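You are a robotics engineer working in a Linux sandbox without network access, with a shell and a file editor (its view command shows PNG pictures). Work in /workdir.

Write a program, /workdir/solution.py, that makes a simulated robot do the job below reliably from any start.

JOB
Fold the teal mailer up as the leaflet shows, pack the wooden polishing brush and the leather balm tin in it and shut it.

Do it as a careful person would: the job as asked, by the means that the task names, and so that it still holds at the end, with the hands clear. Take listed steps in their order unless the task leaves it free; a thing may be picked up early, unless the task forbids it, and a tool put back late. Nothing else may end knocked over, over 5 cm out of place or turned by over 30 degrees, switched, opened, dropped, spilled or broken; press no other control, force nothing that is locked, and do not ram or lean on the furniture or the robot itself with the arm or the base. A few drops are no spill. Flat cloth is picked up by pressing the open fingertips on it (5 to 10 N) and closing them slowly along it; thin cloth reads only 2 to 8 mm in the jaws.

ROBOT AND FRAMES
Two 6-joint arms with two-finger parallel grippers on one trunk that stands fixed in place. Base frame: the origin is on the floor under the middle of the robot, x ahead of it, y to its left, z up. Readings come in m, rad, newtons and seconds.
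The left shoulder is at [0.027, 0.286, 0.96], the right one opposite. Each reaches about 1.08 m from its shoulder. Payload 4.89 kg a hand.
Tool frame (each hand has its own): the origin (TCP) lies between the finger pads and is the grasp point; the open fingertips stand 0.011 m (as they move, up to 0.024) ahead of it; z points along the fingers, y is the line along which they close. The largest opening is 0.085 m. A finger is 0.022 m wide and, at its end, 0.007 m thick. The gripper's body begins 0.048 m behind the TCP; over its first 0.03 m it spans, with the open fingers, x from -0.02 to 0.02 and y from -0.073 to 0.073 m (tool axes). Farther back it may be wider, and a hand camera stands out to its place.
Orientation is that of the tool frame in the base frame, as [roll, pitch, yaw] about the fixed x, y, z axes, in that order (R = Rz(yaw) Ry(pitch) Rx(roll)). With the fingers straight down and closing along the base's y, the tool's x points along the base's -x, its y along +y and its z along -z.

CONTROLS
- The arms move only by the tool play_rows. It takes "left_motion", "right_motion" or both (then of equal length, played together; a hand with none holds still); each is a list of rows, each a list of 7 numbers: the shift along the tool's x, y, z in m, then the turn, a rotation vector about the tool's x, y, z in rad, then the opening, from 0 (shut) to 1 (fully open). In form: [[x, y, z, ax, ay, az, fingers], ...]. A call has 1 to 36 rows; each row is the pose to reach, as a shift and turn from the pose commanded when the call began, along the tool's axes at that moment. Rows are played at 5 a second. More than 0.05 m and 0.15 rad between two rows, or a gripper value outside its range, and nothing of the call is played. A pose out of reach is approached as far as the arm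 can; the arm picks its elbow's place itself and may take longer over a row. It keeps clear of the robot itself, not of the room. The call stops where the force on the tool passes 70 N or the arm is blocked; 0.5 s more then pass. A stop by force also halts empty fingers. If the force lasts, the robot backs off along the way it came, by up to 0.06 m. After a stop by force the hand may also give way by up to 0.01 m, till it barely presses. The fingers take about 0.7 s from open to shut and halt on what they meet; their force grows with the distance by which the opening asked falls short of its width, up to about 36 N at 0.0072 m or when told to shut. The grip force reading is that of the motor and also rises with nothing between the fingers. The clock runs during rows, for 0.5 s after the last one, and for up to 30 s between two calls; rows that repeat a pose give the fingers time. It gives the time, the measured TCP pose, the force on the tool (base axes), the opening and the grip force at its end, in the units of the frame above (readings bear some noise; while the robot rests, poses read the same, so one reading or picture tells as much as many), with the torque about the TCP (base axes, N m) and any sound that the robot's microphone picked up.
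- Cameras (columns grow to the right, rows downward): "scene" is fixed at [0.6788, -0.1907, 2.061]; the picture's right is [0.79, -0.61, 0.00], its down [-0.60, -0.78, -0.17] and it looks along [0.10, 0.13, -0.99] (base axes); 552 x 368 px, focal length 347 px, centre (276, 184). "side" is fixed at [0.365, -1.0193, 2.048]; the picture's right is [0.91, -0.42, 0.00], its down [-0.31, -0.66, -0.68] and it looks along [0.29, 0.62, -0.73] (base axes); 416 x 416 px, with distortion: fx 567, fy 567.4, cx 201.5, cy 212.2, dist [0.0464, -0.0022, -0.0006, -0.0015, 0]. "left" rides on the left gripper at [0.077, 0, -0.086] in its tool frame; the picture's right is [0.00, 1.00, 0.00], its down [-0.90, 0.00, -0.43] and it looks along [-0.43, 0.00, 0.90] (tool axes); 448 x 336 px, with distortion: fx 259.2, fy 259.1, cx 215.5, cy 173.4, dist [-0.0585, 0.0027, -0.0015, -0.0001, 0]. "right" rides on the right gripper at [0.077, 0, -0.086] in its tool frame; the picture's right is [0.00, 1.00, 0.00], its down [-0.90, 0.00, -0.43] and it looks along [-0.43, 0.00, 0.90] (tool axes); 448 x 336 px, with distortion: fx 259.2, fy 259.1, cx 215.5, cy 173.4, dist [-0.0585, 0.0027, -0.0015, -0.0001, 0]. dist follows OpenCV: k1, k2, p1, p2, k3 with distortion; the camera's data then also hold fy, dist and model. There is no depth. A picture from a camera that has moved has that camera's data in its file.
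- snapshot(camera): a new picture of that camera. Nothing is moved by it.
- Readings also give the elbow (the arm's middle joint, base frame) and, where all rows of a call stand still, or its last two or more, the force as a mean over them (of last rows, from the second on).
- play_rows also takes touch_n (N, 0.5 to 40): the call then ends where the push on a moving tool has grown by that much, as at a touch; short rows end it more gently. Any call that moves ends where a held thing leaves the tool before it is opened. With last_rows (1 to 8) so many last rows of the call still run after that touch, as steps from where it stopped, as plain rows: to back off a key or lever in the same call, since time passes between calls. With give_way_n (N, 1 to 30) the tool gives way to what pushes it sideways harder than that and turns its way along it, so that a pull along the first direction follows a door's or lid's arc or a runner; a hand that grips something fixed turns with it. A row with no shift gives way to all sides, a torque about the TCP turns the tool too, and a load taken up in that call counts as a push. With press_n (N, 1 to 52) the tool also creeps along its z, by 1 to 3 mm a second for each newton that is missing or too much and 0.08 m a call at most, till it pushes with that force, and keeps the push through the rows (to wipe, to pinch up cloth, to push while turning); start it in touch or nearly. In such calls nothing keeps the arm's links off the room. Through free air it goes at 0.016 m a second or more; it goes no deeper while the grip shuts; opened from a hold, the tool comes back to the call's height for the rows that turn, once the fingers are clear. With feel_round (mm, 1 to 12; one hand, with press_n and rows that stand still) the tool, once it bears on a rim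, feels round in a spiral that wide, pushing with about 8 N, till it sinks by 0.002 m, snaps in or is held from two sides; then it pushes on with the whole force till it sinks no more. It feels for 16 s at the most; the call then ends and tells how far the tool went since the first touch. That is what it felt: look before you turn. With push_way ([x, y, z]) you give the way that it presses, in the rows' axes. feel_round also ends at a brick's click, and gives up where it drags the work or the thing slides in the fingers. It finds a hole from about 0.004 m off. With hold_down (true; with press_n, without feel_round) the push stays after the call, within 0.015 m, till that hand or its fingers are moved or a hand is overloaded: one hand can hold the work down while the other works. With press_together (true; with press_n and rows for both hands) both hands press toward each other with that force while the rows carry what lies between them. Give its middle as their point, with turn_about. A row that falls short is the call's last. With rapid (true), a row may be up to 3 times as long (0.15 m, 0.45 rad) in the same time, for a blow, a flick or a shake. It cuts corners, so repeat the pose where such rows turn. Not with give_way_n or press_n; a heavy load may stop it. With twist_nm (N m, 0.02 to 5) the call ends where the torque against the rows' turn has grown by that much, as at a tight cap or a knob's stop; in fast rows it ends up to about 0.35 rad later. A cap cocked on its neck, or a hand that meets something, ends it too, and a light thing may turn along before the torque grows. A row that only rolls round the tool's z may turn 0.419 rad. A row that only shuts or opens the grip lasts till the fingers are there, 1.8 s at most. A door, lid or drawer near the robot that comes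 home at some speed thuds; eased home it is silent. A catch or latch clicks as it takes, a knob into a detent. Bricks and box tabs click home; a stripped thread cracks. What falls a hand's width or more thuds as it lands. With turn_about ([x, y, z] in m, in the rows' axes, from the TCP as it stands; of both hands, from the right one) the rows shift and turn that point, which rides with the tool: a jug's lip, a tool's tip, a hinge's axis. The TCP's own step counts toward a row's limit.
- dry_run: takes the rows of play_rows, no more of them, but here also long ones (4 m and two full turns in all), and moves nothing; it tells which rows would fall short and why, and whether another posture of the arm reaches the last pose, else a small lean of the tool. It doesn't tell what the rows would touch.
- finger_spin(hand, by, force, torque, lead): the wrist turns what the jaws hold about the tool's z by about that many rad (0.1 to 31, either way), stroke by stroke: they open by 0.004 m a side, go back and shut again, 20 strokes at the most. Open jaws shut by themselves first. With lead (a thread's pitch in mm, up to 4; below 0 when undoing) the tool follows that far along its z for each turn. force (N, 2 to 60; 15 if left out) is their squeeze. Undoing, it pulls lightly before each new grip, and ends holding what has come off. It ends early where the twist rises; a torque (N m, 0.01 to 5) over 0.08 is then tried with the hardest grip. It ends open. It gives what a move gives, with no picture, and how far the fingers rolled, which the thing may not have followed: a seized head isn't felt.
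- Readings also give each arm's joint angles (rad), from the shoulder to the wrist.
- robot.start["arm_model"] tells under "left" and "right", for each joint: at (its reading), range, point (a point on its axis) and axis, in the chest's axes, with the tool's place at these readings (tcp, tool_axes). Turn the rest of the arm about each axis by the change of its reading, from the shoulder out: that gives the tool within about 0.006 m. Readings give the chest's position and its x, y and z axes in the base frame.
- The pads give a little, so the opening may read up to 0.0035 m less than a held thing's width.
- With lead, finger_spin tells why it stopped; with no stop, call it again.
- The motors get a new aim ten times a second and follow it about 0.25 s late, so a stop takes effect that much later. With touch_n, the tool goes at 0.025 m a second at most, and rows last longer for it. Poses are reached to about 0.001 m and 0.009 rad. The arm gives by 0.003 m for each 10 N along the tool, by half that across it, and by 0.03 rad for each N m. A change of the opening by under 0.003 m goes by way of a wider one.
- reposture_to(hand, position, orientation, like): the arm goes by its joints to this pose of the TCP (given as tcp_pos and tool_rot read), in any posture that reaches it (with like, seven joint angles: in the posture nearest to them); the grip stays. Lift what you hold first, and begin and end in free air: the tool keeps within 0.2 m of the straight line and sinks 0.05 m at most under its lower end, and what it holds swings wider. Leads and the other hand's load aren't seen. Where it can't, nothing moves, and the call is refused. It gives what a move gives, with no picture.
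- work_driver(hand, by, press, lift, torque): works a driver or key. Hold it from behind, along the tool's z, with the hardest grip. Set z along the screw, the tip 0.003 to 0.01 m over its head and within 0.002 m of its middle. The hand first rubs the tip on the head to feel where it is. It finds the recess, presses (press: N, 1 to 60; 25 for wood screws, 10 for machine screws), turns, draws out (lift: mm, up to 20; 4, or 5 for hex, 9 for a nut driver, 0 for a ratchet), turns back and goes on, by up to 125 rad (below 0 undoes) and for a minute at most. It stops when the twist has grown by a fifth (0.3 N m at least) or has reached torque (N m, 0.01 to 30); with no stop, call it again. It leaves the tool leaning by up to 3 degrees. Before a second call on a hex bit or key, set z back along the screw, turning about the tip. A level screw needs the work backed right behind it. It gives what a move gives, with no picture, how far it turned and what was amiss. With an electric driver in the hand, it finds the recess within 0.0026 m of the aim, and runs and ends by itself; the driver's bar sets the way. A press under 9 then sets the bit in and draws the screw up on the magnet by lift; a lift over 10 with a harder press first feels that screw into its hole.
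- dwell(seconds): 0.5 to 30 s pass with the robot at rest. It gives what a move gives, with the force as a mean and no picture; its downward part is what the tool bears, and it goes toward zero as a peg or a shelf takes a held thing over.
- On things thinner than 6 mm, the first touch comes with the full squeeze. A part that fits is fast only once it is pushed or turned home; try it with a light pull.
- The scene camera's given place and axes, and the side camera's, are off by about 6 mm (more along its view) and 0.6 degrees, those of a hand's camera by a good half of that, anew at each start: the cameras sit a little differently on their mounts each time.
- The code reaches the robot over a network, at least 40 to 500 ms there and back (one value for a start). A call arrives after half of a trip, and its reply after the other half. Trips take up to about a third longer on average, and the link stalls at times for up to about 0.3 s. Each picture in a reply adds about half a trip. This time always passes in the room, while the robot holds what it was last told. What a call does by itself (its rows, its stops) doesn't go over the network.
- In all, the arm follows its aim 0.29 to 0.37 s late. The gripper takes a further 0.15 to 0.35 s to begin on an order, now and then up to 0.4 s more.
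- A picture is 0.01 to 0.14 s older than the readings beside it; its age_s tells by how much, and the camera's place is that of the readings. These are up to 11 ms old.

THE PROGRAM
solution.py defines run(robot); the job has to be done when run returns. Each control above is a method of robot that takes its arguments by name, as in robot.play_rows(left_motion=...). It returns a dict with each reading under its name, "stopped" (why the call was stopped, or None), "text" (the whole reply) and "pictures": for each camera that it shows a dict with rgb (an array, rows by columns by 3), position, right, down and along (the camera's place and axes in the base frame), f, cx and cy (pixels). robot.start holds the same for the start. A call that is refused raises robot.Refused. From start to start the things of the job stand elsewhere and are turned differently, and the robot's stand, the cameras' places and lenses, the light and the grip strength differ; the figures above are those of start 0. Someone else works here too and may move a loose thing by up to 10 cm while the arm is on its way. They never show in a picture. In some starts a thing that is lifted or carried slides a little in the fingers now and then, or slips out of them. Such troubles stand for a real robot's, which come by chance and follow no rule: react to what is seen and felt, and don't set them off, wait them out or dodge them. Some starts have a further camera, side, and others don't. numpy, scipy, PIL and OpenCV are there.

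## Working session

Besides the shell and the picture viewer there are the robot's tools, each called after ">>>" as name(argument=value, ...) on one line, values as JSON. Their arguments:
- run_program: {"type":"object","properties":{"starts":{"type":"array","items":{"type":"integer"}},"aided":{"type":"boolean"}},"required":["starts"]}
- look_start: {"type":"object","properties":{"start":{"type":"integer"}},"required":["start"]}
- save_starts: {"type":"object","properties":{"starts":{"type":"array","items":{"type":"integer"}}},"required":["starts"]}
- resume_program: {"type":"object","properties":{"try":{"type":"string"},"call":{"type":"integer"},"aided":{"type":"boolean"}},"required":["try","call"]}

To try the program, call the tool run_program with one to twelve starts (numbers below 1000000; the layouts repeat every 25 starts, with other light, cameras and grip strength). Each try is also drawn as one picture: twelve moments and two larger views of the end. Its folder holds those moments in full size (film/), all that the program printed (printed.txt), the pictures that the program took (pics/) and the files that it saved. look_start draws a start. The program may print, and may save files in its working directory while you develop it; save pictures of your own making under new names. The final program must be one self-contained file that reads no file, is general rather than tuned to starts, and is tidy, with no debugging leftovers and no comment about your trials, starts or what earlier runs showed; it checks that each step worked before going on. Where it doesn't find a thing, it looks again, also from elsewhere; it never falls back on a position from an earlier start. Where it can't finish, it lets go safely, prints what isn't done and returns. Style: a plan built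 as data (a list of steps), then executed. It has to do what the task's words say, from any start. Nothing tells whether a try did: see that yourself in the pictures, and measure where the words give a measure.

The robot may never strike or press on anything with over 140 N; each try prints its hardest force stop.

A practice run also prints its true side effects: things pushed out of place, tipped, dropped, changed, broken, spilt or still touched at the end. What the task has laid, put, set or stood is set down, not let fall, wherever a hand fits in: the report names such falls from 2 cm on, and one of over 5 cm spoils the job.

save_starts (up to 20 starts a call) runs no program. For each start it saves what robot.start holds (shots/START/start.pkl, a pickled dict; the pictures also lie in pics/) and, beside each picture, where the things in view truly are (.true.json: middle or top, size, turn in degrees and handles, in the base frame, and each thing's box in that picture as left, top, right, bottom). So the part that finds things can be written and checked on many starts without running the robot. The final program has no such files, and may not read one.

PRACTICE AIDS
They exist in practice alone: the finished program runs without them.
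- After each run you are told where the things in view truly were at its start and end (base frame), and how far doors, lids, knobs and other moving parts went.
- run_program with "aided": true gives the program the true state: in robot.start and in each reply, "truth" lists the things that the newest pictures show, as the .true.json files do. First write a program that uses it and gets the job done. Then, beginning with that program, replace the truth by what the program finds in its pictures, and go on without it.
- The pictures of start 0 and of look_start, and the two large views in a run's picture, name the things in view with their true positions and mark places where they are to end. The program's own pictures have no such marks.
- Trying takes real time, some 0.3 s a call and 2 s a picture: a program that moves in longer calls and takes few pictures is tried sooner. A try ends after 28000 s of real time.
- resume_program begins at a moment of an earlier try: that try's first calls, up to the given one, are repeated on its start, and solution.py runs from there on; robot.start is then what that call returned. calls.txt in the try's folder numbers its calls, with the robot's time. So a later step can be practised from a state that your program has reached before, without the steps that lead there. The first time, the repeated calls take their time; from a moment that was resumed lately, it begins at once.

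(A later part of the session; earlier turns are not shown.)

>>> run_program(starts=[1,2,5,8,12,16,20,23], aided=true)

```text
start 1: the program ran to its end; ended at 437 s after 207 calls; force stops 0; side effects: none; picture: runs/030_start1/film.png
truly, at the start (base frame, m): teal mailer middle [0.76, -0.09, 0.821], turned -103.0 degrees; wooden polishing brush middle [0.844, -0.354, 0.834], turned -106.0 degrees; teal mailer inside top [0.764, -0.091, 0.823], turned -103.0 degrees; leather balm tin middle [0.8, 0.32, 0.832], turned -95.0 degrees; teal mailer right inner wall middle [0.712, -0.289, 0.821], turned to 0.0 degrees (shut 90.0, open 0.0); teal mailer left front ear middle [0.698, 0.057, 0.821], turned to -0.0 degrees (shut 90.0, open 0.0); teal mailer right wall top middle [0.72, -0.255, 0.821], turned to 0.0 degrees (shut 90.0, open 0.0); teal mailer right outer wall middle [0.728, -0.222, 0.821], turned to 0.0 degrees (shut 90.0, open 0.0); teal mailer right front ear middle [0.638, -0.193, 0.821], turned to -0.0 degrees (shut 90.0, open 0.0); yellow polishing cloth middle [0.741, -0.625, 0.842]; teal mailer right back ear middle [0.821, -0.237, 0.821], turned to 0.0 degrees (shut 90.0, open 0.0); teal mailer front wall middle [0.667, -0.068, 0.821], turned to 0.0 degrees (shut 90.0, open 0.0); teal mailer left inner wall middle [0.807, 0.108, 0.821], turned to 0.0 degrees (shut 90.0, open 0.0); teal mailer left wall top middle [0.799, 0.075, 0.821], turned to 0.0 degrees (shut 90.0, open 0.0); teal mailer left outer wall middle [0.791, 0.041, 0.821], turned to 0.0 degrees (shut 90.0, open 0.0); teal mailer right lid wing middle [0.918, -0.247, 0.821], turned to 0.0 degrees (shut 90.0, open 0.0)
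truly, at the end (base frame, m): teal mailer middle [0.674, -0.044, 0.821], turned -89.0 degrees; wooden polishing brush middle [0.676, -0.019, 0.837], turned -37.0 degrees; teal mailer inside top [0.678, -0.044, 0.823], turned -89.0 degrees; leather balm tin middle [0.699, -0.082, 0.835], turned -130.0 degrees; teal mailer left wall top middle [0.673, 0.057, 0.884], turned to 91.8 degrees (shut 90.0, open 0.0); teal mailer right wall top middle [0.675, -0.144, 0.884], turned to 91.5 degrees (shut 90.0, open 0.0); teal mailer left front ear middle [0.636, 0.056, 0.853], turned to 89.5 degrees (shut 90.0, open 0.0); teal mailer right front ear middle [0.639, -0.144, 0.853], turned to 89.5 degrees (shut 90.0, open 0.0); teal mailer left lid wing middle [0.673, 0.044, 0.859], turned to 101.3 degrees (shut 90.0, open 0.0); teal mailer right lid wing middle [0.675, -0.131, 0.859], turned to 101.4 degrees (shut 90.0, open 0.0); teal mailer left outer wall middle [0.673, 0.06, 0.853], turned to 89.6 degrees (shut 90.0, open 0.0); teal mailer right outer wall middle [0.675, -0.147, 0.853], turned to 89.6 degrees (shut 90.0, open 0.0); teal mailer left inner wall middle [0.673, 0.053, 0.853], turned to 87.5 degrees (shut 90.0, open 0.0); teal mailer right inner wall middle [0.675, -0.14, 0.853], turned to 87.8 degrees (shut 90.0, open 0.0); teal mailer lid middle [0.674, -0.044, 0.882], turned to 90.9 degrees (shut 90.0, open 0.0); teal mailer front wall middle [0.609, -0.044, 0.853], turned to 87.6 degrees (shut 90.0, open 0.0)
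truly, parts that move: teal mailer right inner wall turns from 90 (shut) to 0 (open) degrees: 0 at the start, 0 to 109.3 on the way, 87.8 at the end; teal mailer left front ear turns from 90 (shut) to 0 (open) degrees: -0 at the start, -2 to 154.6 on the way, 89.5 at the end; teal mailer right wall top turns from 90 (shut) to 0 (open) degrees: 0 at the start, 0 to 98.4 on the way, 91.5 at the end; teal mailer right outer wall turns from 90 (shut) to 0 (open) degrees: 0 at the start, 0 to 90.4 on the way, 89.6 at the end; teal mailer right front ear turns from 90 (shut) to 0 (open) degrees: -0 at the start, -2 to 157.7 on the way, 89.5 at the end; teal mailer right back ear turns from 90 (shut) to 0 (open) degrees: 0 at the start, -0.6 to 151.1 on the way, 89.5 at the end; teal mailer front wall turns from 90 (shut) to 0 (open) degrees: 0 at the start, -4.8 to 135.3 on the way, 87.6 at the end; teal mailer left inner wall turns from 90 (shut) to 0 (open) degrees: 0 at the start, 0 to 110.6 on the way, 87.5 at the end
touch 2.583219244700654 [-0.53  0.14  5.87]

start 2: the program ran to its end; ended at 392 s after 207 calls; force stops 0; side effects: none; picture: runs/030_start2/film.png
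truly, at the start (base frame, m): teal mailer middle [0.729, -0.076, 0.821], turned -67.0 degrees; wooden polishing brush middle [0.838, -0.345, 0.834], turned -69.0 degrees; teal mailer inside top [0.732, -0.075, 0.823], turned -67.0 degrees; leather balm tin middle [0.783, 0.265, 0.832], turned -68.0 degrees; teal mailer left inner wall middle [0.648, 0.111, 0.821], turned to 0.0 degrees (shut 90.0, open 0.0); teal mailer left wall top middle [0.662, 0.08, 0.821], turned to 0.0 degrees (shut 90.0, open 0.0); teal mailer left front ear middle [0.591, 0.005, 0.821], turned to -0.0 degrees (shut 90.0, open 0.0); teal mailer left outer wall middle [0.675, 0.048, 0.821], turned to 0.0 degrees (shut 90.0, open 0.0); teal mailer left back ear middle [0.764, 0.079, 0.821], turned to 0.0 degrees (shut 90.0, open 0.0); teal mailer front wall middle [0.641, -0.114, 0.821], turned to 0.0 degrees (shut 90.0, open 0.0); teal mailer right front ear middle [0.693, -0.232, 0.821], turned to -0.0 degrees (shut 90.0, open 0.0); teal mailer right outer wall middle [0.782, -0.201, 0.821], turned to 0.0 degrees (shut 90.0, open 0.0); teal mailer left lid wing middle [0.858, 0.105, 0.821], turned to 0.0 degrees (shut 90.0, open 0.0); teal mailer right wall top middle [0.795, -0.233, 0.821], turned to 0.0 degrees (shut 90.0, open 0.0); teal mailer back wall middle [0.816, -0.039, 0.821], turned to -0.0 degrees (shut 90.0, open 0.0); teal mailer right inner wall middle [0.809, -0.264, 0.821], turned to 0.0 degrees (shut 90.0, open 0.0)
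truly, at the end (base frame, m): teal mailer middle [0.674, -0.045, 0.821], turned -90.0 degrees; wooden polishing brush middle [0.679, -0.021, 0.837], turned -38.0 degrees; teal mailer inside top [0.678, -0.045, 0.823], turned -90.0 degrees; leather balm tin middle [0.698, -0.082, 0.835], turned -103.0 degrees; teal mailer left wall top middle [0.674, 0.055, 0.884], turned to 90.8 degrees (shut 90.0, open 0.0); teal mailer right wall top middle [0.675, -0.145, 0.884], turned to 91.2 degrees (shut 90.0, open 0.0); teal mailer left front ear middle [0.636, 0.055, 0.854], turned to 89.5 degrees (shut 90.0, open 0.0); teal mailer right front ear middle [0.636, -0.145, 0.854], turned to 89.5 degrees (shut 90.0, open 0.0); teal mailer left lid wing middle [0.674, 0.043, 0.859], turned to 101.0 degrees (shut 90.0, open 0.0); teal mailer right lid wing middle [0.674, -0.132, 0.859], turned to 101.0 degrees (shut 90.0, open 0.0); teal mailer left outer wall middle [0.674, 0.059, 0.853], turned to 89.6 degrees (shut 90.0, open 0.0); teal mailer left inner wall middle [0.674, 0.052, 0.853], turned to 88.6 degrees (shut 90.0, open 0.0); teal mailer right outer wall middle [0.675, -0.148, 0.853], turned to 89.6 degrees (shut 90.0, open 0.0); teal mailer right inner wall middle [0.675, -0.141, 0.853], turned to 88.1 degrees (shut 90.0, open 0.0); teal mailer lid middle [0.675, -0.045, 0.882], turned to 90.9 degrees (shut 90.0, open 0.0); teal mailer front wall middle [0.608, -0.045, 0.853], turned to 84.8 degrees (shut 90.0, open 0.0)
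truly, parts that move: teal mailer left inner wall turns from 90 (shut) to 0 (open) degrees: 0 at the start, 0 to 100.5 on the way, 88.6 at the end; teal mailer left wall top turns from 90 (shut) to 0 (open) degrees: 0 at the start, 0 to 98.3 on the way, 90.8 at the end; teal mailer left front ear turns from 90 (shut) to 0 (open) degrees: -0 at the start, -2 to 155.2 on the way, 89.5 at the end; teal mailer left outer wall turns from 90 (shut) to 0 (open) degrees: 0 at the start, 0 to 95.7 on the way, 89.6 at the end; teal mailer left back ear turns from 90 (shut) to 0 (open) degrees: 0 at the start, -9.5 to 151.4 on the way, 89.6 at the end; teal mailer front wall turns from 90 (shut) to 0 (open) degrees: 0 at the start, -4.7 to 135.4 on the way, 84.8 at the end; teal mailer right front ear turns from 90 (shut) to 0 (open) degrees: -0 at the start, -2 to 155 on the way, 89.5 at the end; teal mailer right outer wall turns from 90 (shut) to 0 (open) degrees: 0 at the start, 0 to 90.4 on the way, 89.6 at the end
touch 2.483219244700667 [-2.87  1.77  9.89]

start 5: the program ran to its end; ended at 378 s after 206 calls; force stops 0; side effects: none; picture: runs/030_start5/film.png
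truly, at the start (base frame, m): teal mailer middle [0.735, 0.01, 0.821], turned -54.0 degrees; wooden polishing brush middle [0.822, -0.365, 0.834], turned -117.0 degrees; teal mailer inside top [0.738, 0.012, 0.823], turned -54.0 degrees; leather balm tin middle [0.796, 0.32, 0.832], turned -118.0 degrees; teal mailer left inner wall middle [0.616, 0.176, 0.821], turned to 0.0 degrees (shut 90.0, open 0.0); teal mailer left wall top middle [0.636, 0.148, 0.821], turned to 0.0 degrees (shut 90.0, open 0.0); teal mailer left front ear middle [0.584, 0.059, 0.821], turned to -0.0 degrees (shut 90.0, open 0.0); teal mailer left outer wall middle [0.657, 0.119, 0.821], turned to 0.0 degrees (shut 90.0, open 0.0); teal mailer left back ear middle [0.737, 0.169, 0.821], turned to 0.0 degrees (shut 90.0, open 0.0); teal mailer front wall middle [0.658, -0.046, 0.821], turned to 0.0 degrees (shut 90.0, open 0.0); yellow polishing cloth middle [0.741, -0.625, 0.842]; teal mailer left lid wing middle [0.823, 0.214, 0.821], turned to 0.0 degrees (shut 90.0, open 0.0); teal mailer back wall middle [0.813, 0.065, 0.821], turned to -0.0 degrees (shut 90.0, open 0.0); blue polishing cloth middle [0.739, -0.803, 0.844]
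truly, at the end (base frame, m): teal mailer middle [0.677, -0.044, 0.821], turned -89.0 degrees; wooden polishing brush middle [0.678, -0.022, 0.837], turned -37.0 degrees; teal mailer inside top [0.681, -0.044, 0.823], turned -89.0 degrees; leather balm tin middle [0.702, -0.081, 0.835], turned -152.0 degrees; teal mailer right wall top middle [0.679, -0.144, 0.885], turned to 90.1 degrees (shut 90.0, open 0.0); teal mailer left wall top middle [0.675, 0.056, 0.885], turned to 89.8 degrees (shut 90.0, open 0.0); teal mailer right front ear middle [0.641, -0.145, 0.854], turned to 89.5 degrees (shut 90.0, open 0.0); teal mailer left front ear middle [0.637, 0.056, 0.854], turned to 89.5 degrees (shut 90.0, open 0.0); teal mailer right lid wing middle [0.679, -0.131, 0.859], turned to 100.9 degrees (shut 90.0, open 0.0); teal mailer left lid wing middle [0.676, 0.044, 0.859], turned to 100.5 degrees (shut 90.0, open 0.0); teal mailer right outer wall middle [0.679, -0.147, 0.853], turned to 89.6 degrees (shut 90.0, open 0.0); teal mailer right inner wall middle [0.679, -0.14, 0.853], turned to 89.3 degrees (shut 90.0, open 0.0); teal mailer left outer wall middle [0.675, 0.06, 0.853], turned to 89.6 degrees (shut 90.0, open 0.0); teal mailer left inner wall middle [0.675, 0.053, 0.854], turned to 89.6 degrees (shut 90.0, open 0.0); teal mailer lid middle [0.678, -0.044, 0.882], turned to 91.9 degrees (shut 90.0, open 0.0); teal mailer front wall middle [0.61, -0.045, 0.853], turned to 85.0 degrees (shut 90.0, open 0.0)
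truly, parts that move: teal mailer left inner wall turns from 90 (shut) to 0 (open) degrees: 0 at the start, 0 to 110.2 on the way, 89.6 at the end; teal mailer left wall top turns from 90 (shut) to 0 (open) degrees: 0 at the start, 0 to 94.9 on the way, 89.8 at the end; teal mailer left front ear turns from 90 (shut) to 0 (open) degrees: -0 at the start, -2.5 to 154.1 on the way, 89.5 at the end; teal mailer left outer wall turns from 90 (shut) to 0 (open) degrees: 0 at the start, 0 to 95.9 on the way, 89.6 at the end; teal mailer left back ear turns from 90 (shut) to 0 (open) degrees: 0 at the start, -7.2 to 151.5 on the way, 89.6 at the end; teal mailer front wall turns from 90 (shut) to 0 (open) degrees: 0 at the start, -4.6 to 135.7 on the way, 85 at the end; teal mailer left lid wing turns from 90 (shut) to 0 (open) degrees: 0 at the start, 0 to 172 on the way, 100.5 at the end; teal mailer back wall turns from 90 (shut) to 0 (open) degrees: -0 at the start, -1 to 138.3 on the way, 90.3 at the end
touch 2.383219244700676 [-3.37  2.06 11.18]

start 8: the program ran to its end; ended at 481 s after 215 calls; force stops 1, the hardest at 85 N; side effects: care brush on the floor; picture: runs/030_start8/film.png
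truly, at the start (base frame, m): teal mailer middle [0.751, 0.015, 0.821], turned -126.0 degrees; wooden polishing brush middle [0.845, -0.383, 0.834], turned -69.0 degrees; teal mailer inside top [0.754, 0.013, 0.823], turned -126.0 degrees; leather balm tin middle [0.767, 0.271, 0.832], turned -85.0 degrees; teal mailer right inner wall middle [0.63, -0.15, 0.821], turned to 0.0 degrees (shut 90.0, open 0.0); teal mailer right wall top middle [0.651, -0.122, 0.821], turned to 0.0 degrees (shut 90.0, open 0.0); teal mailer front wall middle [0.673, 0.071, 0.821], turned to 0.0 degrees (shut 90.0, open 0.0); teal mailer left front ear middle [0.75, 0.175, 0.821], turned to -0.0 degrees (shut 90.0, open 0.0); teal mailer right outer wall middle [0.671, -0.094, 0.821], turned to 0.0 degrees (shut 90.0, open 0.0); teal mailer right front ear middle [0.599, -0.033, 0.821], turned to -0.0 degrees (shut 90.0, open 0.0); teal mailer right back ear middle [0.751, -0.144, 0.821], turned to 0.0 degrees (shut 90.0, open 0.0); teal mailer left outer wall middle [0.83, 0.125, 0.821], turned to 0.0 degrees (shut 90.0, open 0.0)
truly, at the end (base frame, m): teal mailer middle [0.536, -0.007, 0.095], turned -93.0 degrees; wooden polishing brush middle [0.297, -0.007, 0.014], turned 26.0 degrees; teal mailer inside top [0.532, -0.007, 0.098], turned -93.0 degrees; leather balm tin middle [0.689, 0.157, 0.832], turned -64.0 degrees
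truly, parts that move: teal mailer right inner wall turns from 90 (shut) to 0 (open) degrees: 0 at the start, 0 to 97.5 on the way, 56.3 at the end; teal mailer right wall top turns from 90 (shut) to 0 (open) degrees: 0 at the start, 0 to 86.5 on the way, 50.8 at the end; teal mailer front wall turns from 90 (shut) to 0 (open) degrees: 0 at the start, -4.5 to 135.3 on the way, 80.6 at the end; teal mailer left front ear turns from 90 (shut) to 0 (open) degrees: -0 at the start, -1.9 to 154.1 on the way, 74.6 at the end; teal mailer right outer wall turns from 90 (shut) to 0 (open) degrees: 0 at the start, 0 to 94.7 on the way, 47.9 at the end; teal mailer right front ear turns from 90 (shut) to 0 (open) degrees: -0 at the start, -1.9 to 153.4 on the way, 82 at the end; teal mailer right back ear turns from 90 (shut) to 0 (open) degrees: 0 at the start, -0.7 to 151.5 on the way, 78.1 at the end; teal mailer left outer wall turns from 90 (shut) to 0 (open) degrees: 0 at the start, 0 to 94.4 on the way, 41 at the end
touch 2.383219244700676 [-0.2  -1.41 12.01]

start 12: the program ran to its end; ended at 386 s after 206 calls; force stops 0; side effects: none; picture: runs/030_start12/film.png
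truly, at the start (base frame, m): teal mailer middle [0.763, -0.035, 0.821], turned -58.0 degrees; wooden polishing brush middle [0.749, -0.339, 0.834], turned -98.0 degrees; teal mailer inside top [0.766, -0.033, 0.823], turned -58.0 degrees; leather balm tin middle [0.803, 0.273, 0.832], turned -79.0 degrees; teal mailer left inner wall middle [0.655, 0.139, 0.821], turned to 0.0 degrees (shut 90.0, open 0.0); teal mailer left wall top middle [0.673, 0.11, 0.821], turned to 0.0 degrees (shut 90.0, open 0.0); teal mailer left outer wall middle [0.692, 0.08, 0.821], turned to 0.0 degrees (shut 90.0, open 0.0); teal mailer left back ear middle [0.775, 0.124, 0.821], turned to 0.0 degrees (shut 90.0, open 0.0); teal mailer left front ear middle [0.615, 0.025, 0.821], turned to -0.0 degrees (shut 90.0, open 0.0); teal mailer front wall middle [0.682, -0.085, 0.821], turned to 0.0 degrees (shut 90.0, open 0.0); teal mailer left lid wing middle [0.864, 0.164, 0.821], turned to 0.0 degrees (shut 90.0, open 0.0); teal mailer right front ear middle [0.75, -0.194, 0.821], turned to -0.0 degrees (shut 90.0, open 0.0); teal mailer back wall middle [0.844, 0.015, 0.821], turned to -0.0 degrees (shut 90.0, open 0.0); teal mailer lid middle [0.924, 0.065, 0.821], turned to 0.0 degrees (shut 90.0, open 0.0); teal mailer right outer wall middle [0.834, -0.15, 0.821], turned to 0.0 degrees (shut 90.0, open 0.0); teal mailer right wall top middle [0.852, -0.179, 0.821], turned to 0.0 degrees (shut 90.0, open 0.0)
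truly, at the end (base frame, m): teal mailer middle [0.675, -0.045, 0.821], turned -89.0 degrees; wooden polishing brush middle [0.68, -0.021, 0.837], turned -38.0 degrees; teal mailer inside top [0.679, -0.045, 0.823], turned -89.0 degrees; leather balm tin middle [0.7, -0.082, 0.835], turned -115.0 degrees; teal mailer left wall top middle [0.674, 0.055, 0.884], turned to 91.3 degrees (shut 90.0, open 0.0); teal mailer right wall top middle [0.676, -0.146, 0.884], turned to 90.8 degrees (shut 90.0, open 0.0); teal mailer left front ear middle [0.637, 0.054, 0.854], turned to 89.5 degrees (shut 90.0, open 0.0); teal mailer right front ear middle [0.639, -0.146, 0.854], turned to 89.5 degrees (shut 90.0, open 0.0); teal mailer left lid wing middle [0.676, 0.042, 0.859], turned to 101.0 degrees (shut 90.0, open 0.0); teal mailer right lid wing middle [0.678, -0.133, 0.859], turned to 101.1 degrees (shut 90.0, open 0.0); teal mailer left outer wall middle [0.674, 0.058, 0.853], turned to 89.6 degrees (shut 90.0, open 0.0); teal mailer left inner wall middle [0.674, 0.051, 0.853], turned to 88.1 degrees (shut 90.0, open 0.0); teal mailer right outer wall middle [0.676, -0.149, 0.853], turned to 89.6 degrees (shut 90.0, open 0.0); teal mailer right inner wall middle [0.676, -0.142, 0.853], turned to 88.6 degrees (shut 90.0, open 0.0); teal mailer lid middle [0.677, -0.045, 0.882], turned to 92.2 degrees (shut 90.0, open 0.0); teal mailer front wall middle [0.609, -0.046, 0.853], turned to 85.8 degrees (shut 90.0, open 0.0)
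truly, parts that move: teal mailer left inner wall turns from 90 (shut) to 0 (open) degrees: 0 at the start, 0 to 110 on the way, 88.1 at the end; teal mailer left wall top turns from 90 (shut) to 0 (open) degrees: 0 at the start, 0 to 94.4 on the way, 91.3 at the end; teal mailer left outer wall turns from 90 (shut) to 0 (open) degrees: 0 at the start, 0 to 95.4 on the way, 89.6 at the end; teal mailer left back ear turns from 90 (shut) to 0 (open) degrees: 0 at the start, -10.1 to 152.1 on the way, 89.6 at the end; teal mailer left front ear turns from 90 (shut) to 0 (open) degrees: -0 at the start, -2.1 to 154.6 on the way, 89.5 at the end; teal mailer front wall turns from 90 (shut) to 0 (open) degrees: 0 at the start, -4.9 to 135.4 on the way, 85.8 at the end; teal mailer left lid wing turns from 90 (shut) to 0 (open) degrees: 0 at the start, 0 to 172 on the way, 101 at the end; teal mailer right front ear turns from 90 (shut) to 0 (open) degrees: -0 at the start, -2.1 to 154.5 on the way, 89.5 at the end
touch 2.483219244700667 [-1.79  1.37  9.88]

start 16: the program ran to its end; ended at 427 s after 213 calls; force stops 0; side effects: none; picture: runs/030_start16/film.png
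truly, at the start (base frame, m): teal mailer middle [0.755, 0.004, 0.821], turned -123.0 degrees; wooden polishing brush middle [0.743, -0.344, 0.834], turned -104.0 degrees; teal mailer inside top [0.758, 0.001, 0.823], turned -123.0 degrees; leather balm tin middle [0.783, 0.281, 0.832], turned -93.0 degrees; teal mailer left front ear middle [0.746, 0.163, 0.821], turned to -0.0 degrees (shut 90.0, open 0.0); teal mailer front wall middle [0.675, 0.056, 0.821], turned to 0.0 degrees (shut 90.0, open 0.0); teal mailer left outer wall middle [0.828, 0.117, 0.821], turned to 0.0 degrees (shut 90.0, open 0.0); teal mailer left wall top middle [0.847, 0.146, 0.821], turned to 0.0 degrees (shut 90.0, open 0.0); teal mailer right inner wall middle [0.643, -0.168, 0.821], turned to 0.0 degrees (shut 90.0, open 0.0); teal mailer left inner wall middle [0.866, 0.175, 0.821], turned to 0.0 degrees (shut 90.0, open 0.0); teal mailer right front ear middle [0.605, -0.053, 0.821], turned to -0.0 degrees (shut 90.0, open 0.0); teal mailer right wall top middle [0.662, -0.139, 0.821], turned to 0.0 degrees (shut 90.0, open 0.0); teal mailer right outer wall middle [0.681, -0.11, 0.821], turned to 0.0 degrees (shut 90.0, open 0.0); teal mailer right back ear middle [0.763, -0.156, 0.821], turned to 0.0 degrees (shut 90.0, open 0.0); brush drawer middle [0.76, 0.345, 0.686], slid to 0.0 (shut 0.0, open 0.36); teal mailer left back ear middle [0.904, 0.06, 0.821], turned to 0.0 degrees (shut 90.0, open 0.0)
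truly, at the end (base frame, m): teal mailer middle [0.68, -0.043, 0.821], turned -90.0 degrees; wooden polishing brush middle [0.687, -0.017, 0.837], turned -41.0 degrees; teal mailer inside top [0.684, -0.043, 0.823], turned -90.0 degrees; leather balm tin middle [0.702, -0.081, 0.835], turned -130.0 degrees; teal mailer right wall top middle [0.68, -0.144, 0.884], turned to 92.7 degrees (shut 90.0, open 0.0); teal mailer left wall top middle [0.681, 0.057, 0.885], turned to 90.0 degrees (shut 90.0, open 0.0); teal mailer right front ear middle [0.642, -0.143, 0.854], turned to 89.5 degrees (shut 90.0, open 0.0); teal mailer left front ear middle [0.643, 0.057, 0.854], turned to 89.5 degrees (shut 90.0, open 0.0); teal mailer right lid wing middle [0.68, -0.131, 0.859], turned to 101.3 degrees (shut 90.0, open 0.0); teal mailer right outer wall middle [0.68, -0.147, 0.853], turned to 89.6 degrees (shut 90.0, open 0.0); teal mailer right inner wall middle [0.68, -0.14, 0.853], turned to 86.6 degrees (shut 90.0, open 0.0); teal mailer lid middle [0.681, -0.043, 0.882], turned to 90.9 degrees (shut 90.0, open 0.0); teal mailer left lid wing middle [0.681, 0.044, 0.859], turned to 101.3 degrees (shut 90.0, open 0.0); teal mailer front wall middle [0.614, -0.043, 0.853], turned to 85.5 degrees (shut 90.0, open 0.0); teal mailer left outer wall middle [0.681, 0.06, 0.853], turned to 89.6 degrees (shut 90.0, open 0.0); teal mailer left inner wall middle [0.681, 0.053, 0.853], turned to 89.3 degrees (shut 90.0, open 0.0)
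truly, parts that move: teal mailer left front ear turns from 90 (shut) to 0 (open) degrees: -0 at the start, -1.7 to 156.2 on the way, 89.5 at the end; teal mailer front wall turns from 90 (shut) to 0 (open) degrees: 0 at the start, -4.4 to 135.2 on the way, 85.5 at the end; teal mailer left outer wall turns from 90 (shut) to 0 (open) degrees: 0 at the start, 0 to 96.3 on the way, 89.6 at the end; teal mailer left wall top turns from 90 (shut) to 0 (open) degrees: 0 at the start, 0 to 94.1 on the way, 90 at the end; teal mailer right inner wall turns from 90 (shut) to 0 (open) degrees: 0 at the start, 0 to 97.7 on the way, 86.6 at the end; teal mailer left inner wall turns from 90 (shut) to 0 (open) degrees: 0 at the start, 0 to 109.6 on the way, 89.3 at the end; teal mailer right front ear turns from 90 (shut) to 0 (open) degrees: -0 at the start, -1.7 to 153.3 on the way, 89.5 at the end; teal mailer right wall top turns from 90 (shut) to 0 (open) degrees: 0 at the start, 0 to 98 on the way, 92.7 at the end
touch 2.583219244700654 [-1.09  1.17  6.13]

start 20: the program ran to its end; ended at 435 s after 206 calls; force stops 0; side effects: none; picture: runs/030_start20/film.png
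truly, at the start (base frame, m): teal mailer middle [0.708, -0.025, 0.821], turned -96.0 degrees; wooden polishing brush middle [0.809, -0.349, 0.834], turned -66.0 degrees; teal mailer inside top [0.712, -0.025, 0.823], turned -96.0 degrees; leather balm tin middle [0.761, 0.29, 0.832], turned -116.0 degrees; teal mailer left front ear middle [0.627, 0.112, 0.821], turned to -0.0 degrees (shut 90.0, open 0.0); teal mailer left inner wall middle [0.728, 0.178, 0.821], turned to 0.0 degrees (shut 90.0, open 0.0); teal mailer left wall top middle [0.724, 0.144, 0.821], turned to 0.0 degrees (shut 90.0, open 0.0); teal mailer left outer wall middle [0.721, 0.109, 0.821], turned to 0.0 degrees (shut 90.0, open 0.0); teal mailer front wall middle [0.613, -0.016, 0.821], turned to 0.0 degrees (shut 90.0, open 0.0); teal mailer left back ear middle [0.814, 0.094, 0.821], turned to 0.0 degrees (shut 90.0, open 0.0); yellow polishing cloth middle [0.741, -0.625, 0.842]
truly, at the end (base frame, m): teal mailer middle [0.673, -0.048, 0.821], turned -89.0 degrees; wooden polishing brush middle [0.678, -0.024, 0.837], turned -37.0 degrees; teal mailer inside top [0.677, -0.048, 0.823], turned -89.0 degrees; leather balm tin middle [0.698, -0.085, 0.835], turned -151.0 degrees; teal mailer left wall top middle [0.672, 0.052, 0.884], turned to 90.5 degrees (shut 90.0, open 0.0); teal mailer right wall top middle [0.675, -0.148, 0.884], turned to 91.1 degrees (shut 90.0, open 0.0); teal mailer left front ear middle [0.635, 0.052, 0.854], turned to 89.5 degrees (shut 90.0, open 0.0); teal mailer right front ear middle [0.637, -0.148, 0.854], turned to 89.5 degrees (shut 90.0, open 0.0); teal mailer left lid wing middle [0.672, 0.04, 0.859], turned to 101.5 degrees (shut 90.0, open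 0.0); teal mailer right lid wing middle [0.674, -0.135, 0.859], turned to 101.5 degrees (shut 90.0, open 0.0); teal mailer left outer wall middle [0.672, 0.056, 0.853], turned to 89.6 degrees (shut 90.0, open 0.0); teal mailer left inner wall middle [0.672, 0.049, 0.853], turned to 88.9 degrees (shut 90.0, open 0.0); teal mailer right outer wall middle [0.675, -0.151, 0.853], turned to 89.6 degrees (shut 90.0, open 0.0); teal mailer lid middle [0.674, -0.048, 0.882], turned to 90.9 degrees (shut 90.0, open 0.0); teal mailer right inner wall middle [0.675, -0.144, 0.853], turned to 88.2 degrees (shut 90.0, open 0.0); teal mailer front wall middle [0.607, -0.049, 0.853], turned to 85.9 degrees (shut 90.0, open 0.0)
truly, parts that move: teal mailer left front ear turns from 90 (shut) to 0 (open) degrees: -0 at the start, -2.9 to 155.1 on the way, 89.5 at the end; teal mailer left inner wall turns from 90 (shut) to 0 (open) degrees: 0 at the start, 0 to 110.1 on the way, 88.9 at the end; teal mailer left wall top turns from 90 (shut) to 0 (open) degrees: 0 at the start, 0 to 94.1 on the way, 90.5 at the end; teal mailer left outer wall turns from 90 (shut) to 0 (open) degrees: 0 at the start, 0 to 95.4 on the way, 89.6 at the end; teal mailer front wall turns from 90 (shut) to 0 (open) degrees: 0 at the start, -4.6 to 135.9 on the way, 85.9 at the end; teal mailer left back ear turns from 90 (shut) to 0 (open) degrees: 0 at the start, -8.4 to 151.8 on the way, 89.6 at the end; teal mailer right outer wall turns from 90 (shut) to 0 (open) degrees: 0 at the start, 0 to 90.4 on the way, 89.6 at the end; teal mailer right wall top turns from 90 (shut) to 0 (open) degrees: 0 at the start, -0.1 to 98.2 on the way, 91.1 at the end
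touch 2.583219244700654 [-0.2   1.19 11.41]

start 23: the program ran to its end; ended at 390 s after 208 calls; force stops 0; side effects: none; picture: runs/030_start23/film.png
truly, at the start (base frame, m): teal mailer middle [0.689, -0.041, 0.821], turned -88.0 degrees; wooden polishing brush middle [0.834, -0.378, 0.834], turned -97.0 degrees; teal mailer inside top [0.693, -0.041, 0.823], turned -88.0 degrees; leather balm tin middle [0.765, 0.296, 0.832], turned -82.0 degrees; teal mailer left front ear middle [0.589, 0.083, 0.821], turned to 0.0 degrees (shut 90.0, open 0.0); teal mailer left inner wall middle [0.68, 0.163, 0.821], turned to 0.0 degrees (shut 90.0, open 0.0); teal mailer left wall top middle [0.682, 0.128, 0.821], turned to 0.0 degrees (shut 90.0, open 0.0); teal mailer left outer wall middle [0.683, 0.094, 0.821], turned to 0.0 degrees (shut 90.0, open 0.0); teal mailer right front ear middle [0.6, -0.174, 0.821], turned to 0.0 degrees (shut 90.0, open 0.0); teal mailer front wall middle [0.594, -0.045, 0.821], turned to 0.0 degrees (shut 90.0, open 0.0); teal mailer left back ear middle [0.778, 0.091, 0.821], turned to 0.0 degrees (shut 90.0, open 0.0); teal mailer right inner wall middle [0.697, -0.245, 0.821], turned to 0.0 degrees (shut 90.0, open 0.0); teal mailer right wall top middle [0.696, -0.211, 0.821], turned to 0.0 degrees (shut 90.0, open 0.0); teal mailer right outer wall middle [0.694, -0.176, 0.821], turned to 0.0 degrees (shut 90.0, open 0.0); teal mailer back wall middle [0.784, -0.037, 0.821], turned to -0.0 degrees (shut 90.0, open 0.0); teal mailer left lid wing middle [0.874, 0.082, 0.821], turned to 0.0 degrees (shut 90.0, open 0.0)
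truly, at the end (base frame, m): teal mailer middle [0.672, -0.044, 0.821], turned -90.0 degrees; wooden polishing brush middle [0.676, -0.02, 0.837], turned -38.0 degrees; teal mailer inside top [0.676, -0.044, 0.823], turned -90.0 degrees; leather balm tin middle [0.696, -0.081, 0.835], turned -117.0 degrees; teal mailer left wall top middle [0.672, 0.057, 0.884], turned to 91.4 degrees (shut 90.0, open 0.0); teal mailer right wall top middle [0.673, -0.144, 0.884], turned to 92.1 degrees (shut 90.0, open 0.0); teal mailer right front ear middle [0.635, -0.144, 0.854], turned to 89.5 degrees (shut 90.0, open 0.0); teal mailer left front ear middle [0.634, 0.056, 0.854], turned to 89.5 degrees (shut 90.0, open 0.0); teal mailer right lid wing middle [0.673, -0.131, 0.859], turned to 101.1 degrees (shut 90.0, open 0.0); teal mailer left lid wing middle [0.671, 0.044, 0.859], turned to 101.1 degrees (shut 90.0, open 0.0); teal mailer left outer wall middle [0.671, 0.06, 0.853], turned to 89.6 degrees (shut 90.0, open 0.0); teal mailer right outer wall middle [0.673, -0.147, 0.853], turned to 89.6 degrees (shut 90.0, open 0.0); teal mailer left inner wall middle [0.672, 0.053, 0.853], turned to 87.9 degrees (shut 90.0, open 0.0); teal mailer right inner wall middle [0.673, -0.14, 0.853], turned to 87.2 degrees (shut 90.0, open 0.0); teal mailer lid middle [0.673, -0.044, 0.882], turned to 90.9 degrees (shut 90.0, open 0.0); teal mailer front wall middle [0.606, -0.044, 0.853], turned to 85.1 degrees (shut 90.0, open 0.0)
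truly, parts that move: teal mailer left front ear turns from 90 (shut) to 0 (open) degrees: 0 at the start, -1.6 to 155.3 on the way, 89.5 at the end; teal mailer left inner wall turns from 90 (shut) to 0 (open) degrees: 0 at the start, 0 to 100.3 on the way, 87.9 at the end; teal mailer left wall top turns from 90 (shut) to 0 (open) degrees: 0 at the start, 0 to 98.4 on the way, 91.4 at the end; teal mailer left outer wall turns from 90 (shut) to 0 (open) degrees: 0 at the start, 0 to 95.6 on the way, 89.6 at the end; teal mailer right front ear turns from 90 (shut) to 0 (open) degrees: 0 at the start, -1.6 to 154.4 on the way, 89.5 at the end; teal mailer front wall turns from 90 (shut) to 0 (open) degrees: 0 at the start, -4.8 to 135.1 on the way, 85.1 at the end; teal mailer left back ear turns from 90 (shut) to 0 (open) degrees: 0 at the start, -9.2 to 150.8 on the way, 89.6 at the end; teal mailer right inner wall turns from 90 (shut) to 0 (open) degrees: 0 at the start, 0 to 109 on the way, 87.2 at the end
touch 2.383219244700676 [-2.19  1.38  9.52]
```

```bash
cd /workdir; sed -n '/== fold_ears/,/== push_back/p' runs/030_start8/log.txt | sed 's/ lfe=[0-9]* rfe=[0-9]* lbe=[0-9]* rbe=[0-9]*//' | cut -c1-190 | tail -42
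```

```text
== fold_ears t=120 ([0, 0, 1], 0, 0) F=74 rfe=82 rbe=78 lw=8 L [0, 0, 1] R [0, 0, 0] l[-2, 1, -1] w 85 85 
ear t=129 ([0, 0, 1], 0, 0) F=74 B=72 lfe=154 rfe=82 rbe=78 L [0, 0, 0] R [-4, -1, 30] r[3, 0, 13] w 0 0 
rel t=131 ([0, 0, 1], 0, 0) F=74 B=72 lfe=80 rfe=82 rbe=78 lw=8 L [-1, 0, -1] R [-1, 0, 28] r[3, 0, 14] w 0 0 
ear t=136 ([0, 0, 1], 0, 0) F=74 B=75 lw=8 L [0, 2, 1] R [-1, 0, 27] r[3, 0, 14] w 0 0 
rel t=138 ([0, 0, 1], 0, 0) F=74 B=73 lw=8 L [0, 1, 0] R [-2, 0, 28] r[3, 0, 14] w 0 0 
== fold_ears t=142 ([-1, 0, 1], 0, 0) F=74 lw=8 L [1, 0, -1] R [0, 0, 0] w 85 85 
== draw_forward t=153 ([2, 1, 1], 0, 0) F=74 lw=8 L [0, -1, 0] R [-1, 0, 0] w 85 85 
held t=160 ([0, 0, 1], 0, 0) F=74 B=71 lfe=79 rfe=82 rbe=78 L [0, 0, 0] R [0, 2, 30] r[2, 0, 14] w 0 0 
flat t=165 ([7, -1, 1], -4, 0) F=73 B=70 lo=94 lt=41 li=31 lw=7 L [-1, 0, 5] R [6, 2, 30] r[3, -1, 14] w 56 0 
== crease_side t=174 ([1, -5, 1], -1, 0) F=73 lo=52 lt=20 li=15 lw=7 L [0, 0, 0] R [0, 0, 0] l[-1, -3, 0] w 85 85 
on ears t=183 ([0, 0, 2], 0, 0) lo=50 lt=20 li=15 lw=7 L [0, 0, 0] R [0, 0, 7] l[-2, 1, -2] r[1, 1, 3] w 53 40 
held t=185 ([0, 0, 2], 0, 0) lo=50 lt=20 li=15 lw=7 L [0, 0, 0] R [-1, 0, 8] l[-2, 1, -2] r[1, 1, 4] w 53 40 
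flat t=187 ([0, 0, 1], 0, 0) F=86 lo=90 lt=56 li=30 lw=7 L [1, 1, 2] R [0, 0, 8] l[1, 1, 2] r[1, 1, 4] w 53 40 
down t=190 ([3, 1, 1], -2, 0) B=90 lo=88 lt=98 li=33 lw=7 L [-1, -1, 0] R [-2, 0, 8] r[1, 1, 4] w 53 40 
pinch t=193 ([3, 3, 4], -1, 1) B=90 lo=89 lt=87 li=78 lw=7 L [-1, -4, 1] R [0, 1, 7] r[2, 1, 3] w 22 40 
shut t=195 ([3, 3, 1], -1, 0) B=90 lo=90 lt=83 li=83 lw=7 L [-3, -2, 26] R [0, 0, 6] l[1, -2, 13] r[1, 1, 3] w 21 41 
pressed t=198 ([3, 3, 1], -1, 0) B=90 lo=89 lt=82 li=85 lw=7 L [-5, -3, 29] R [0, 0, 6] l[-1, -1, 13] r[1, 1, 3] w 24 40 
shut t=199 ([4, 4, 1], -1, 0) B=90 lo=90 lt=78 li=91 lw=7 L [-4, -5, 10] R [0, 0, 6] l[0, -1, 6] r[2, 1, 3] w 21 40 
pressed t=202 ([4, 4, 1], -1, 0) B=90 lo=89 lt=80 li=89 lw=7 L [-3, 3, 47] R [1, 0, 4] l[0, 1, 23] r[1, 1, 2] w 23 40 
shut t=204 ([4, 4, 2], -1, 0) B=90 lo=90 lt=76 li=95 lw=7 L [-1, -1, 13] R [0, -1, 6] l[0, 0, 5] r[2, 1, 2] w 19 40 
pressed t=207 ([4, 4, 1], -1, 0) B=90 lo=89 lt=78 li=92 lw=7 L [1, 4, 50] R [1, 0, 4] l[0, 1, 25] r[1, 1, 2] w 22 40 
rel t=209 ([4, 8, 14], -1, 7) lo=78 ro=7 lt=57 li=58 lw=7 L [0, 1, -1] R [0, -1, 4] r[2, 1, 2] w 36 40 
== first_side t=213 ([6, -4, 1], -1, 0) F=80 lo=52 lt=53 li=54 lw=7 L [0, 0, 0] R [0, -1, -1] w 85 84 
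held t=219 ([0, 0, 1], 0, 0) F=80 B=79 lfe=80 rfe=78 lbe=79 lo=52 lt=53 li=54 L [-1, 0, 30] R [0, 0, 0] l[1, 0, 13] w 0 0 
flat t=223 ([3, -1, 1], 2, 0) F=76 B=73 lo=52 ro=95 lt=53 rt=48 li=54 ri=23 L [3, -2, 30] R [-1, -1, 5] l[2, -1, 13] r[0, 2, 2] w 0 55 
down t=226 ([3, -1, 1], 2, 0) F=76 B=73 lo=52 ro=92 lt=53 rt=39 li=54 ri=59 L [3, -3, 30] R [-2, 0, 6] l[2, -1, 13] r[1, 2, 1] w 0 63 
pinch t=229 ([3, -1, 1], 2, 0) F=76 B=73 lo=52 ro=88 lt=53 rt=31 li=54 ri=81 L [3, -2, 30] R [0, 4, 4] l[2, -1, 13] r[0, 4, -1] w 0 73 
shut t=236 ([3, -1, 1], 2, 0) F=76 B=75 lo=52 ro=89 lt=53 rt=29 li=54 ri=98 L [3, -2, 29] R [4, 4, 28] l[2, -1, 13] r[1, 5, 10] w 0 72 
pressed t=257 ([2, -1, 1], 2, 0) F=78 B=78 lo=50 ro=88 lt=53 rt=48 li=54 ri=83 L [2, -3, 29] R [3, 6, 37] l[1, -1, 13] r[0, 5, 14] w 0 72 
shut t=263 ([2, -1, 1], 2, 0) F=78 B=78 lo=50 ro=88 lt=53 rt=49 li=54 ri=83 L [1, -3, 30] R [1, 5, 22] l[1, -1, 13] r[0, 5, 8] w 0 72 
pressed t=285 ([1, -2, 1], 2, 0) F=82 B=82 lo=47 ro=88 lt=53 rt=72 li=54 ri=68 L [1, -4, 29] R [2, 8, 46] l[1, -2, 13] r[0, 5, 18] w 0 70 
shut t=291 ([2, -2, 1], 2, 0) F=82 B=82 lo=46 ro=88 lt=53 rt=72 li=54 ri=76 L [-1, -5, 30] R [-2, 9, 20] l[1, -2, 13] r[0, 5, 6] w 0 66 
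pressed t=312 ([2, -3, 1], 2, 0) F=84 B=84 lo=46 ro=89 lt=53 rt=86 li=54 ri=79 L [1, -5, 29] R [-2, 8, 47] l[1, -2, 13] r[0, 6, 20] w 0 60 
rel t=315 ([5, -4, 1], 5, 0) F=80 B=80 lo=46 ro=51 rt=51 li=54 ri=56 L [2, -5, 31] R [0, 0, 0] l[2, -2, 13] r[-1, 1, -2] w 0 36 
== second_side t=319 ([4, -3, 1], 5, 0) F=80 lfe=80 rfe=82 lo=46 lt=53 rt=51 li=54 ri=56 lw=7 L [1, 1, 0] R [0, 0, 0] w 85 85 
== push_back t=328 ([5, 1, 1], 0, 0) F=80 lfe=79 rfe=82 lo=46 ro=50 lt=53 rt=50 li=54 ri=56 lw=7 L [0, 0, 0] R [-1, 0, 0] w 85 85 
```

```bash
cd /workdir && for k in square_up raise_back raise_front draw_forward crease_side first_side second_side push_back fold_tuck; do echo "--- $k"; for s in 1 2 5 8 12 16 20 23; do echo -n "$s: "; grep "== $k" runs/030_start$s/log.txt | sed 's/== [a-z_]* //; s/ L \[.*//' ; done; done | cut -c1-150
```

```text
--- square_up
1: t=35 ([3, -1, 2], 1, 0) 
2: t=30 ([2, -1, 2], -1, 0) 
5: t=32 ([-1, 1, 2], 0, 0) 
8: t=33 ([1, 1, 2], 0, 0) 
12: t=32 ([3, 0, 2], -1, 0) 
16: t=35 ([2, 1, 2], 0, 0) 
20: t=37 ([5, 1, 2], 1, 0) 
23: t=28 ([5, 0, 2], -1, 0) 
--- raise_back
1: t=77 ([2, -8, 1], -7, 0) lw=7
2: t=68 ([2, -9, 1], -7, 0) lw=8
5: t=68 ([1, -9, 1], -5, 0) lw=8
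8: t=70 ([4, -8, 1], -6, 0) lw=8
12: t=69 ([3, -9, 1], -7, 0) lw=8
16: t=72 ([2, -9, 1], -6, 0) lw=7
20: t=79 ([1, -10, 1], -6, 0) lw=7
23: t=66 ([3, -7, 1], -6, 0) lw=7
--- raise_front
1: t=103 ([0, 0, 1], 0, 0) F=80 lw=7
2: t=92 ([0, 0, 1], 0, 0) F=80 lw=8
5: t=89 ([0, 0, 2], 0, 0) F=80 lw=8
8: t=97 ([0, 0, 1], 0, 0) F=79 lw=8
12: t=93 ([0, 0, 1], 0, 0) F=80 lw=8
16: t=98 ([0, 0, 1], 0, 0) F=80 lw=7
20: t=103 ([1, 0, 1], 0, 0) F=80 lw=7
23: t=89 ([0, 0, 1], 0, 0) F=79 lw=7
--- draw_forward
1: t=166 ([0, 1, 1], 0, 0) F=74 lfe=80 rfe=82 lbe=79 rbe=78 lw=7
2: t=146 ([1, 3, 1], 0, 0) F=74 lfe=80 rfe=80 lbe=78 rbe=78 lw=8
5: t=142 ([2, 1, 1], 0, 0) F=74 lfe=79 rfe=79 lbe=78 rbe=77 lw=8
8: t=153 ([2, 1, 1], 0, 0) F=74 lfe=79 rfe=82 lbe=78 rbe=78 lw=8
12: t=147 ([1, 2, 1], 0, 0) F=74 lfe=79 rfe=79 lbe=78 rbe=77 lw=8
16: t=161 ([1, 2, 1], 0, 0) F=75 lfe=84 rfe=79 lbe=78 rbe=79 lw=7
20: t=167 ([1, 1, 1], 0, 0) F=75 lfe=81 rfe=82 lbe=82 rbe=79 lw=7
23: t=145 ([1, 2, 1], 0, 0) F=73 lfe=80 rfe=79 lbe=77 rbe=78 lw=7
--- crease_side
1: t=187 ([2, -1, 1], -2, 0) F=72 lfe=80 rfe=82 lbe=79 rbe=78 lo=52 lt=22 li=12 lw=7
2: t=165 ([1, -2, 1], -1, 0) F=73 lfe=80 rfe=79 lbe=78 rbe=78 lo=51 lt=20 li=14 lw=8
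5: t=161 ([1, -2, 1], -1, 0) F=73 lfe=79 rfe=79 lbe=78 rbe=77 lo=52 lt=18 li=17 lw=7
8: t=174 ([1, -5, 1], -1, 0) F=73 lfe=79 rfe=82 lbe=78 rbe=78 lo=52 lt=20 li=15 lw=7
12: t=168 ([2, -2, 1], -2, 0) F=73 lfe=79 rfe=79 lbe=78 rbe=77 lo=51 lt=22 li=12 lw=8
16: t=183 ([0, -3, 1], 0, 0) F=73 lfe=84 rfe=79 lbe=78 rbe=79 lo=52 lt=22 li=11 lw=7
20: t=190 ([0, -3, 1], -1, 0) F=74 lfe=81 rfe=82 lbe=82 rbe=79 lo=51 lt=21 li=14 lw=7
23: t=165 ([2, -1, 1], -2, 0) F=72 lfe=80 rfe=79 lbe=77 rbe=78 lo=52 lt=23 li=11 lw=7
--- first_side
1: t=237 ([7, -3, 1], 3, 0) F=91 lfe=90 rfe=80 lbe=90 rbe=76 lo=90 lt=94 li=85 lw=6
2: t=219 ([7, -2, 1], 2, 0) F=91 lfe=90 rfe=74 lbe=90 rbe=74 lo=90 lt=93 li=86 lw=7
5: t=201 ([3, 0, 2], 0, 0) F=91 lfe=90 rfe=74 lbe=90 rbe=73 lo=90 lt=95 li=85 lw=7
8: t=213 ([6, -4, 1], -1, 0) F=80 lfe=80 rfe=78 lbe=79 rbe=75 lo=52 lt=53 li=54 lw=7
12: t=200 ([1, 1, 1], 0, 0) F=91 lfe=90 rfe=76 lbe=90 rbe=74 lo=90 lt=94 li=86 lw=8
16: t=224 ([2, 0, 1], -1, 0) F=90 lfe=90 rfe=77 lbe=90 rbe=78 lo=90 lt=93 li=87 lw=7
20: t=223 ([5, 1, 1], -2, 0) F=88 lfe=90 rfe=78 lbe=90 rbe=78 lo=90 lt=93 li=86 lw=7
23: t=211 ([8, -2, 1], 1, 0) F=90 lfe=90 rfe=73 lbe=90 rbe=74 lo=90 lt=94 li=85 lw=6
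--- second_side
1: t=266 ([8, 3, 2], 0, 0) lfe=90 rfe=90 lo=90 ro=90 lt=93 rt=95 li=86 ri=86 lw=6
2: t=245 ([8, 1, 1], 1, 0) F=85 lfe=90 rfe=90 lo=90 ro=90 lt=92 rt=94 ri=85 lw=7
5: t=227 ([1, -1, 1], 2, 0) lfe=90 rfe=90 lo=90 ro=90 lt=91 rt=92 li=88 ri=87 lw=7
8: t=319 ([4, -3, 1], 5, 0) F=80 lfe=80 rfe=82 lo=46 lt=53 rt=51 li=54 ri=56 lw=7
12: t=232 ([2, -1, 1], 2, 0) lfe=90 rfe=90 lo=90 ro=90 lt=92 rt=93 li=87 ri=86 lw=8
16: t=261 ([3, 1, 1], 2, 0) lfe=90 rfe=90 lo=90 ro=90 lt=92 rt=94 li=88 ri=85 lw=7
20: t=257 ([3, 0, 1], 1, 0) lfe=90 rfe=90 lo=90 ro=90 lt=92 rt=93 li=87 ri=86 lw=7
23: t=237 ([5, 0, 1], 2, 0) lfe=90 rfe=90 lo=90 ro=90 lt=93 rt=95 li=86 ri=85 lw=6
--- push_back
1: t=276 ([2, 0, 2], 0, 0) lfe=90 rfe=90 lo=90 ro=90 lt=93 rt=95 li=86 ri=86 lw=6
2: t=254 ([2, 1, 1], 0, 0) lfe=90 rfe=90 lo=90 ro=90 lt=92 rt=94 li=87 ri=85 lw=7
5: t=236 ([3, 1, 1], 0, 0) lfe=90 rfe=90 lo=90 ro=90 lt=91 rt=92 li=88 ri=87 lw=7
8: t=328 ([5, 1, 1], 0, 0) F=80 lfe=79 rfe=82 lo=46 ro=50 lt=53 rt=50 li=54 ri=56 lw=7
12: t=242 ([3, 0, 1], 0, 0) lfe=90 rfe=90 lo=90 ro=90 lt=92 rt=93 li=87 ri=86 lw=8
16: t=271 ([2, 1, 1], 0, 0) lfe=90 rfe=90 lo=90 ro=90 lt=92 rt=94 li=88 ri=85 lw=7
20: t=268 ([1, -2, 1], 0, 0) lfe=90 rfe=90 lo=90 ro=90 lt=92 rt=93 li=87 ri=86 lw=7
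23: t=247 ([1, 0, 1], 0, 0) lfe=90 rfe=90 lo=90 ro=90 lt=93 rt=95 li=86 ri=85 lw=6
--- fold_tuck
1: t=354 ([2, -1, 1], 1, 0) T=44 lfe=90 rfe=90 lo=90 ro=90 lt=92 rt=93 li=88 ri=87 lw=101 rw=102
2: t=317 ([1, -1, 1], 0, 0) T=44 lfe=90 rfe=90 lo=90 ro=90 lt=91 rt=92 li=89 ri=87 lw=101 rw=101
5: t=304 ([2, -1, 1], 1, 0) T=43 lfe=90 rfe=90 lo=90 ro=90 lt=90 rt=91 li=90 ri=88 lw=101 rw=101
8: t=398 ([2, -1, 1], 1, 0) F=80 T=44 lfe=79 rfe=82 ro=47 lt=55 rt=51 li=54 ri=56 lw=58 rw=46
12: t=312 ([2, -1, 1], 0, 0) T=45 lfe=90 rfe=90 lo=90 ro=90 lt=91 rt=92 li=88 ri=88 lw=101 rw=101
16: t=343 ([1, -1, 1], 0, 0) T=45 lfe=90 rfe=90 lo=90 ro=90 lt=90 rt=93 li=89 ri=87 lw=101 rw=102
20: t=348 ([1, -1, 1], 1, 0) T=43 lfe=90 rfe=90 lo=90 ro=90 lt=91 rt=91 li=89 ri=88 lw=102 rw=102
23: t=315 ([1, -1, 1], 0, 0) T=44 lfe=90 rfe=90 lo=90 ro=90 lt=91 rt=93 li=88 ri=86 lw=101 rw=101
```

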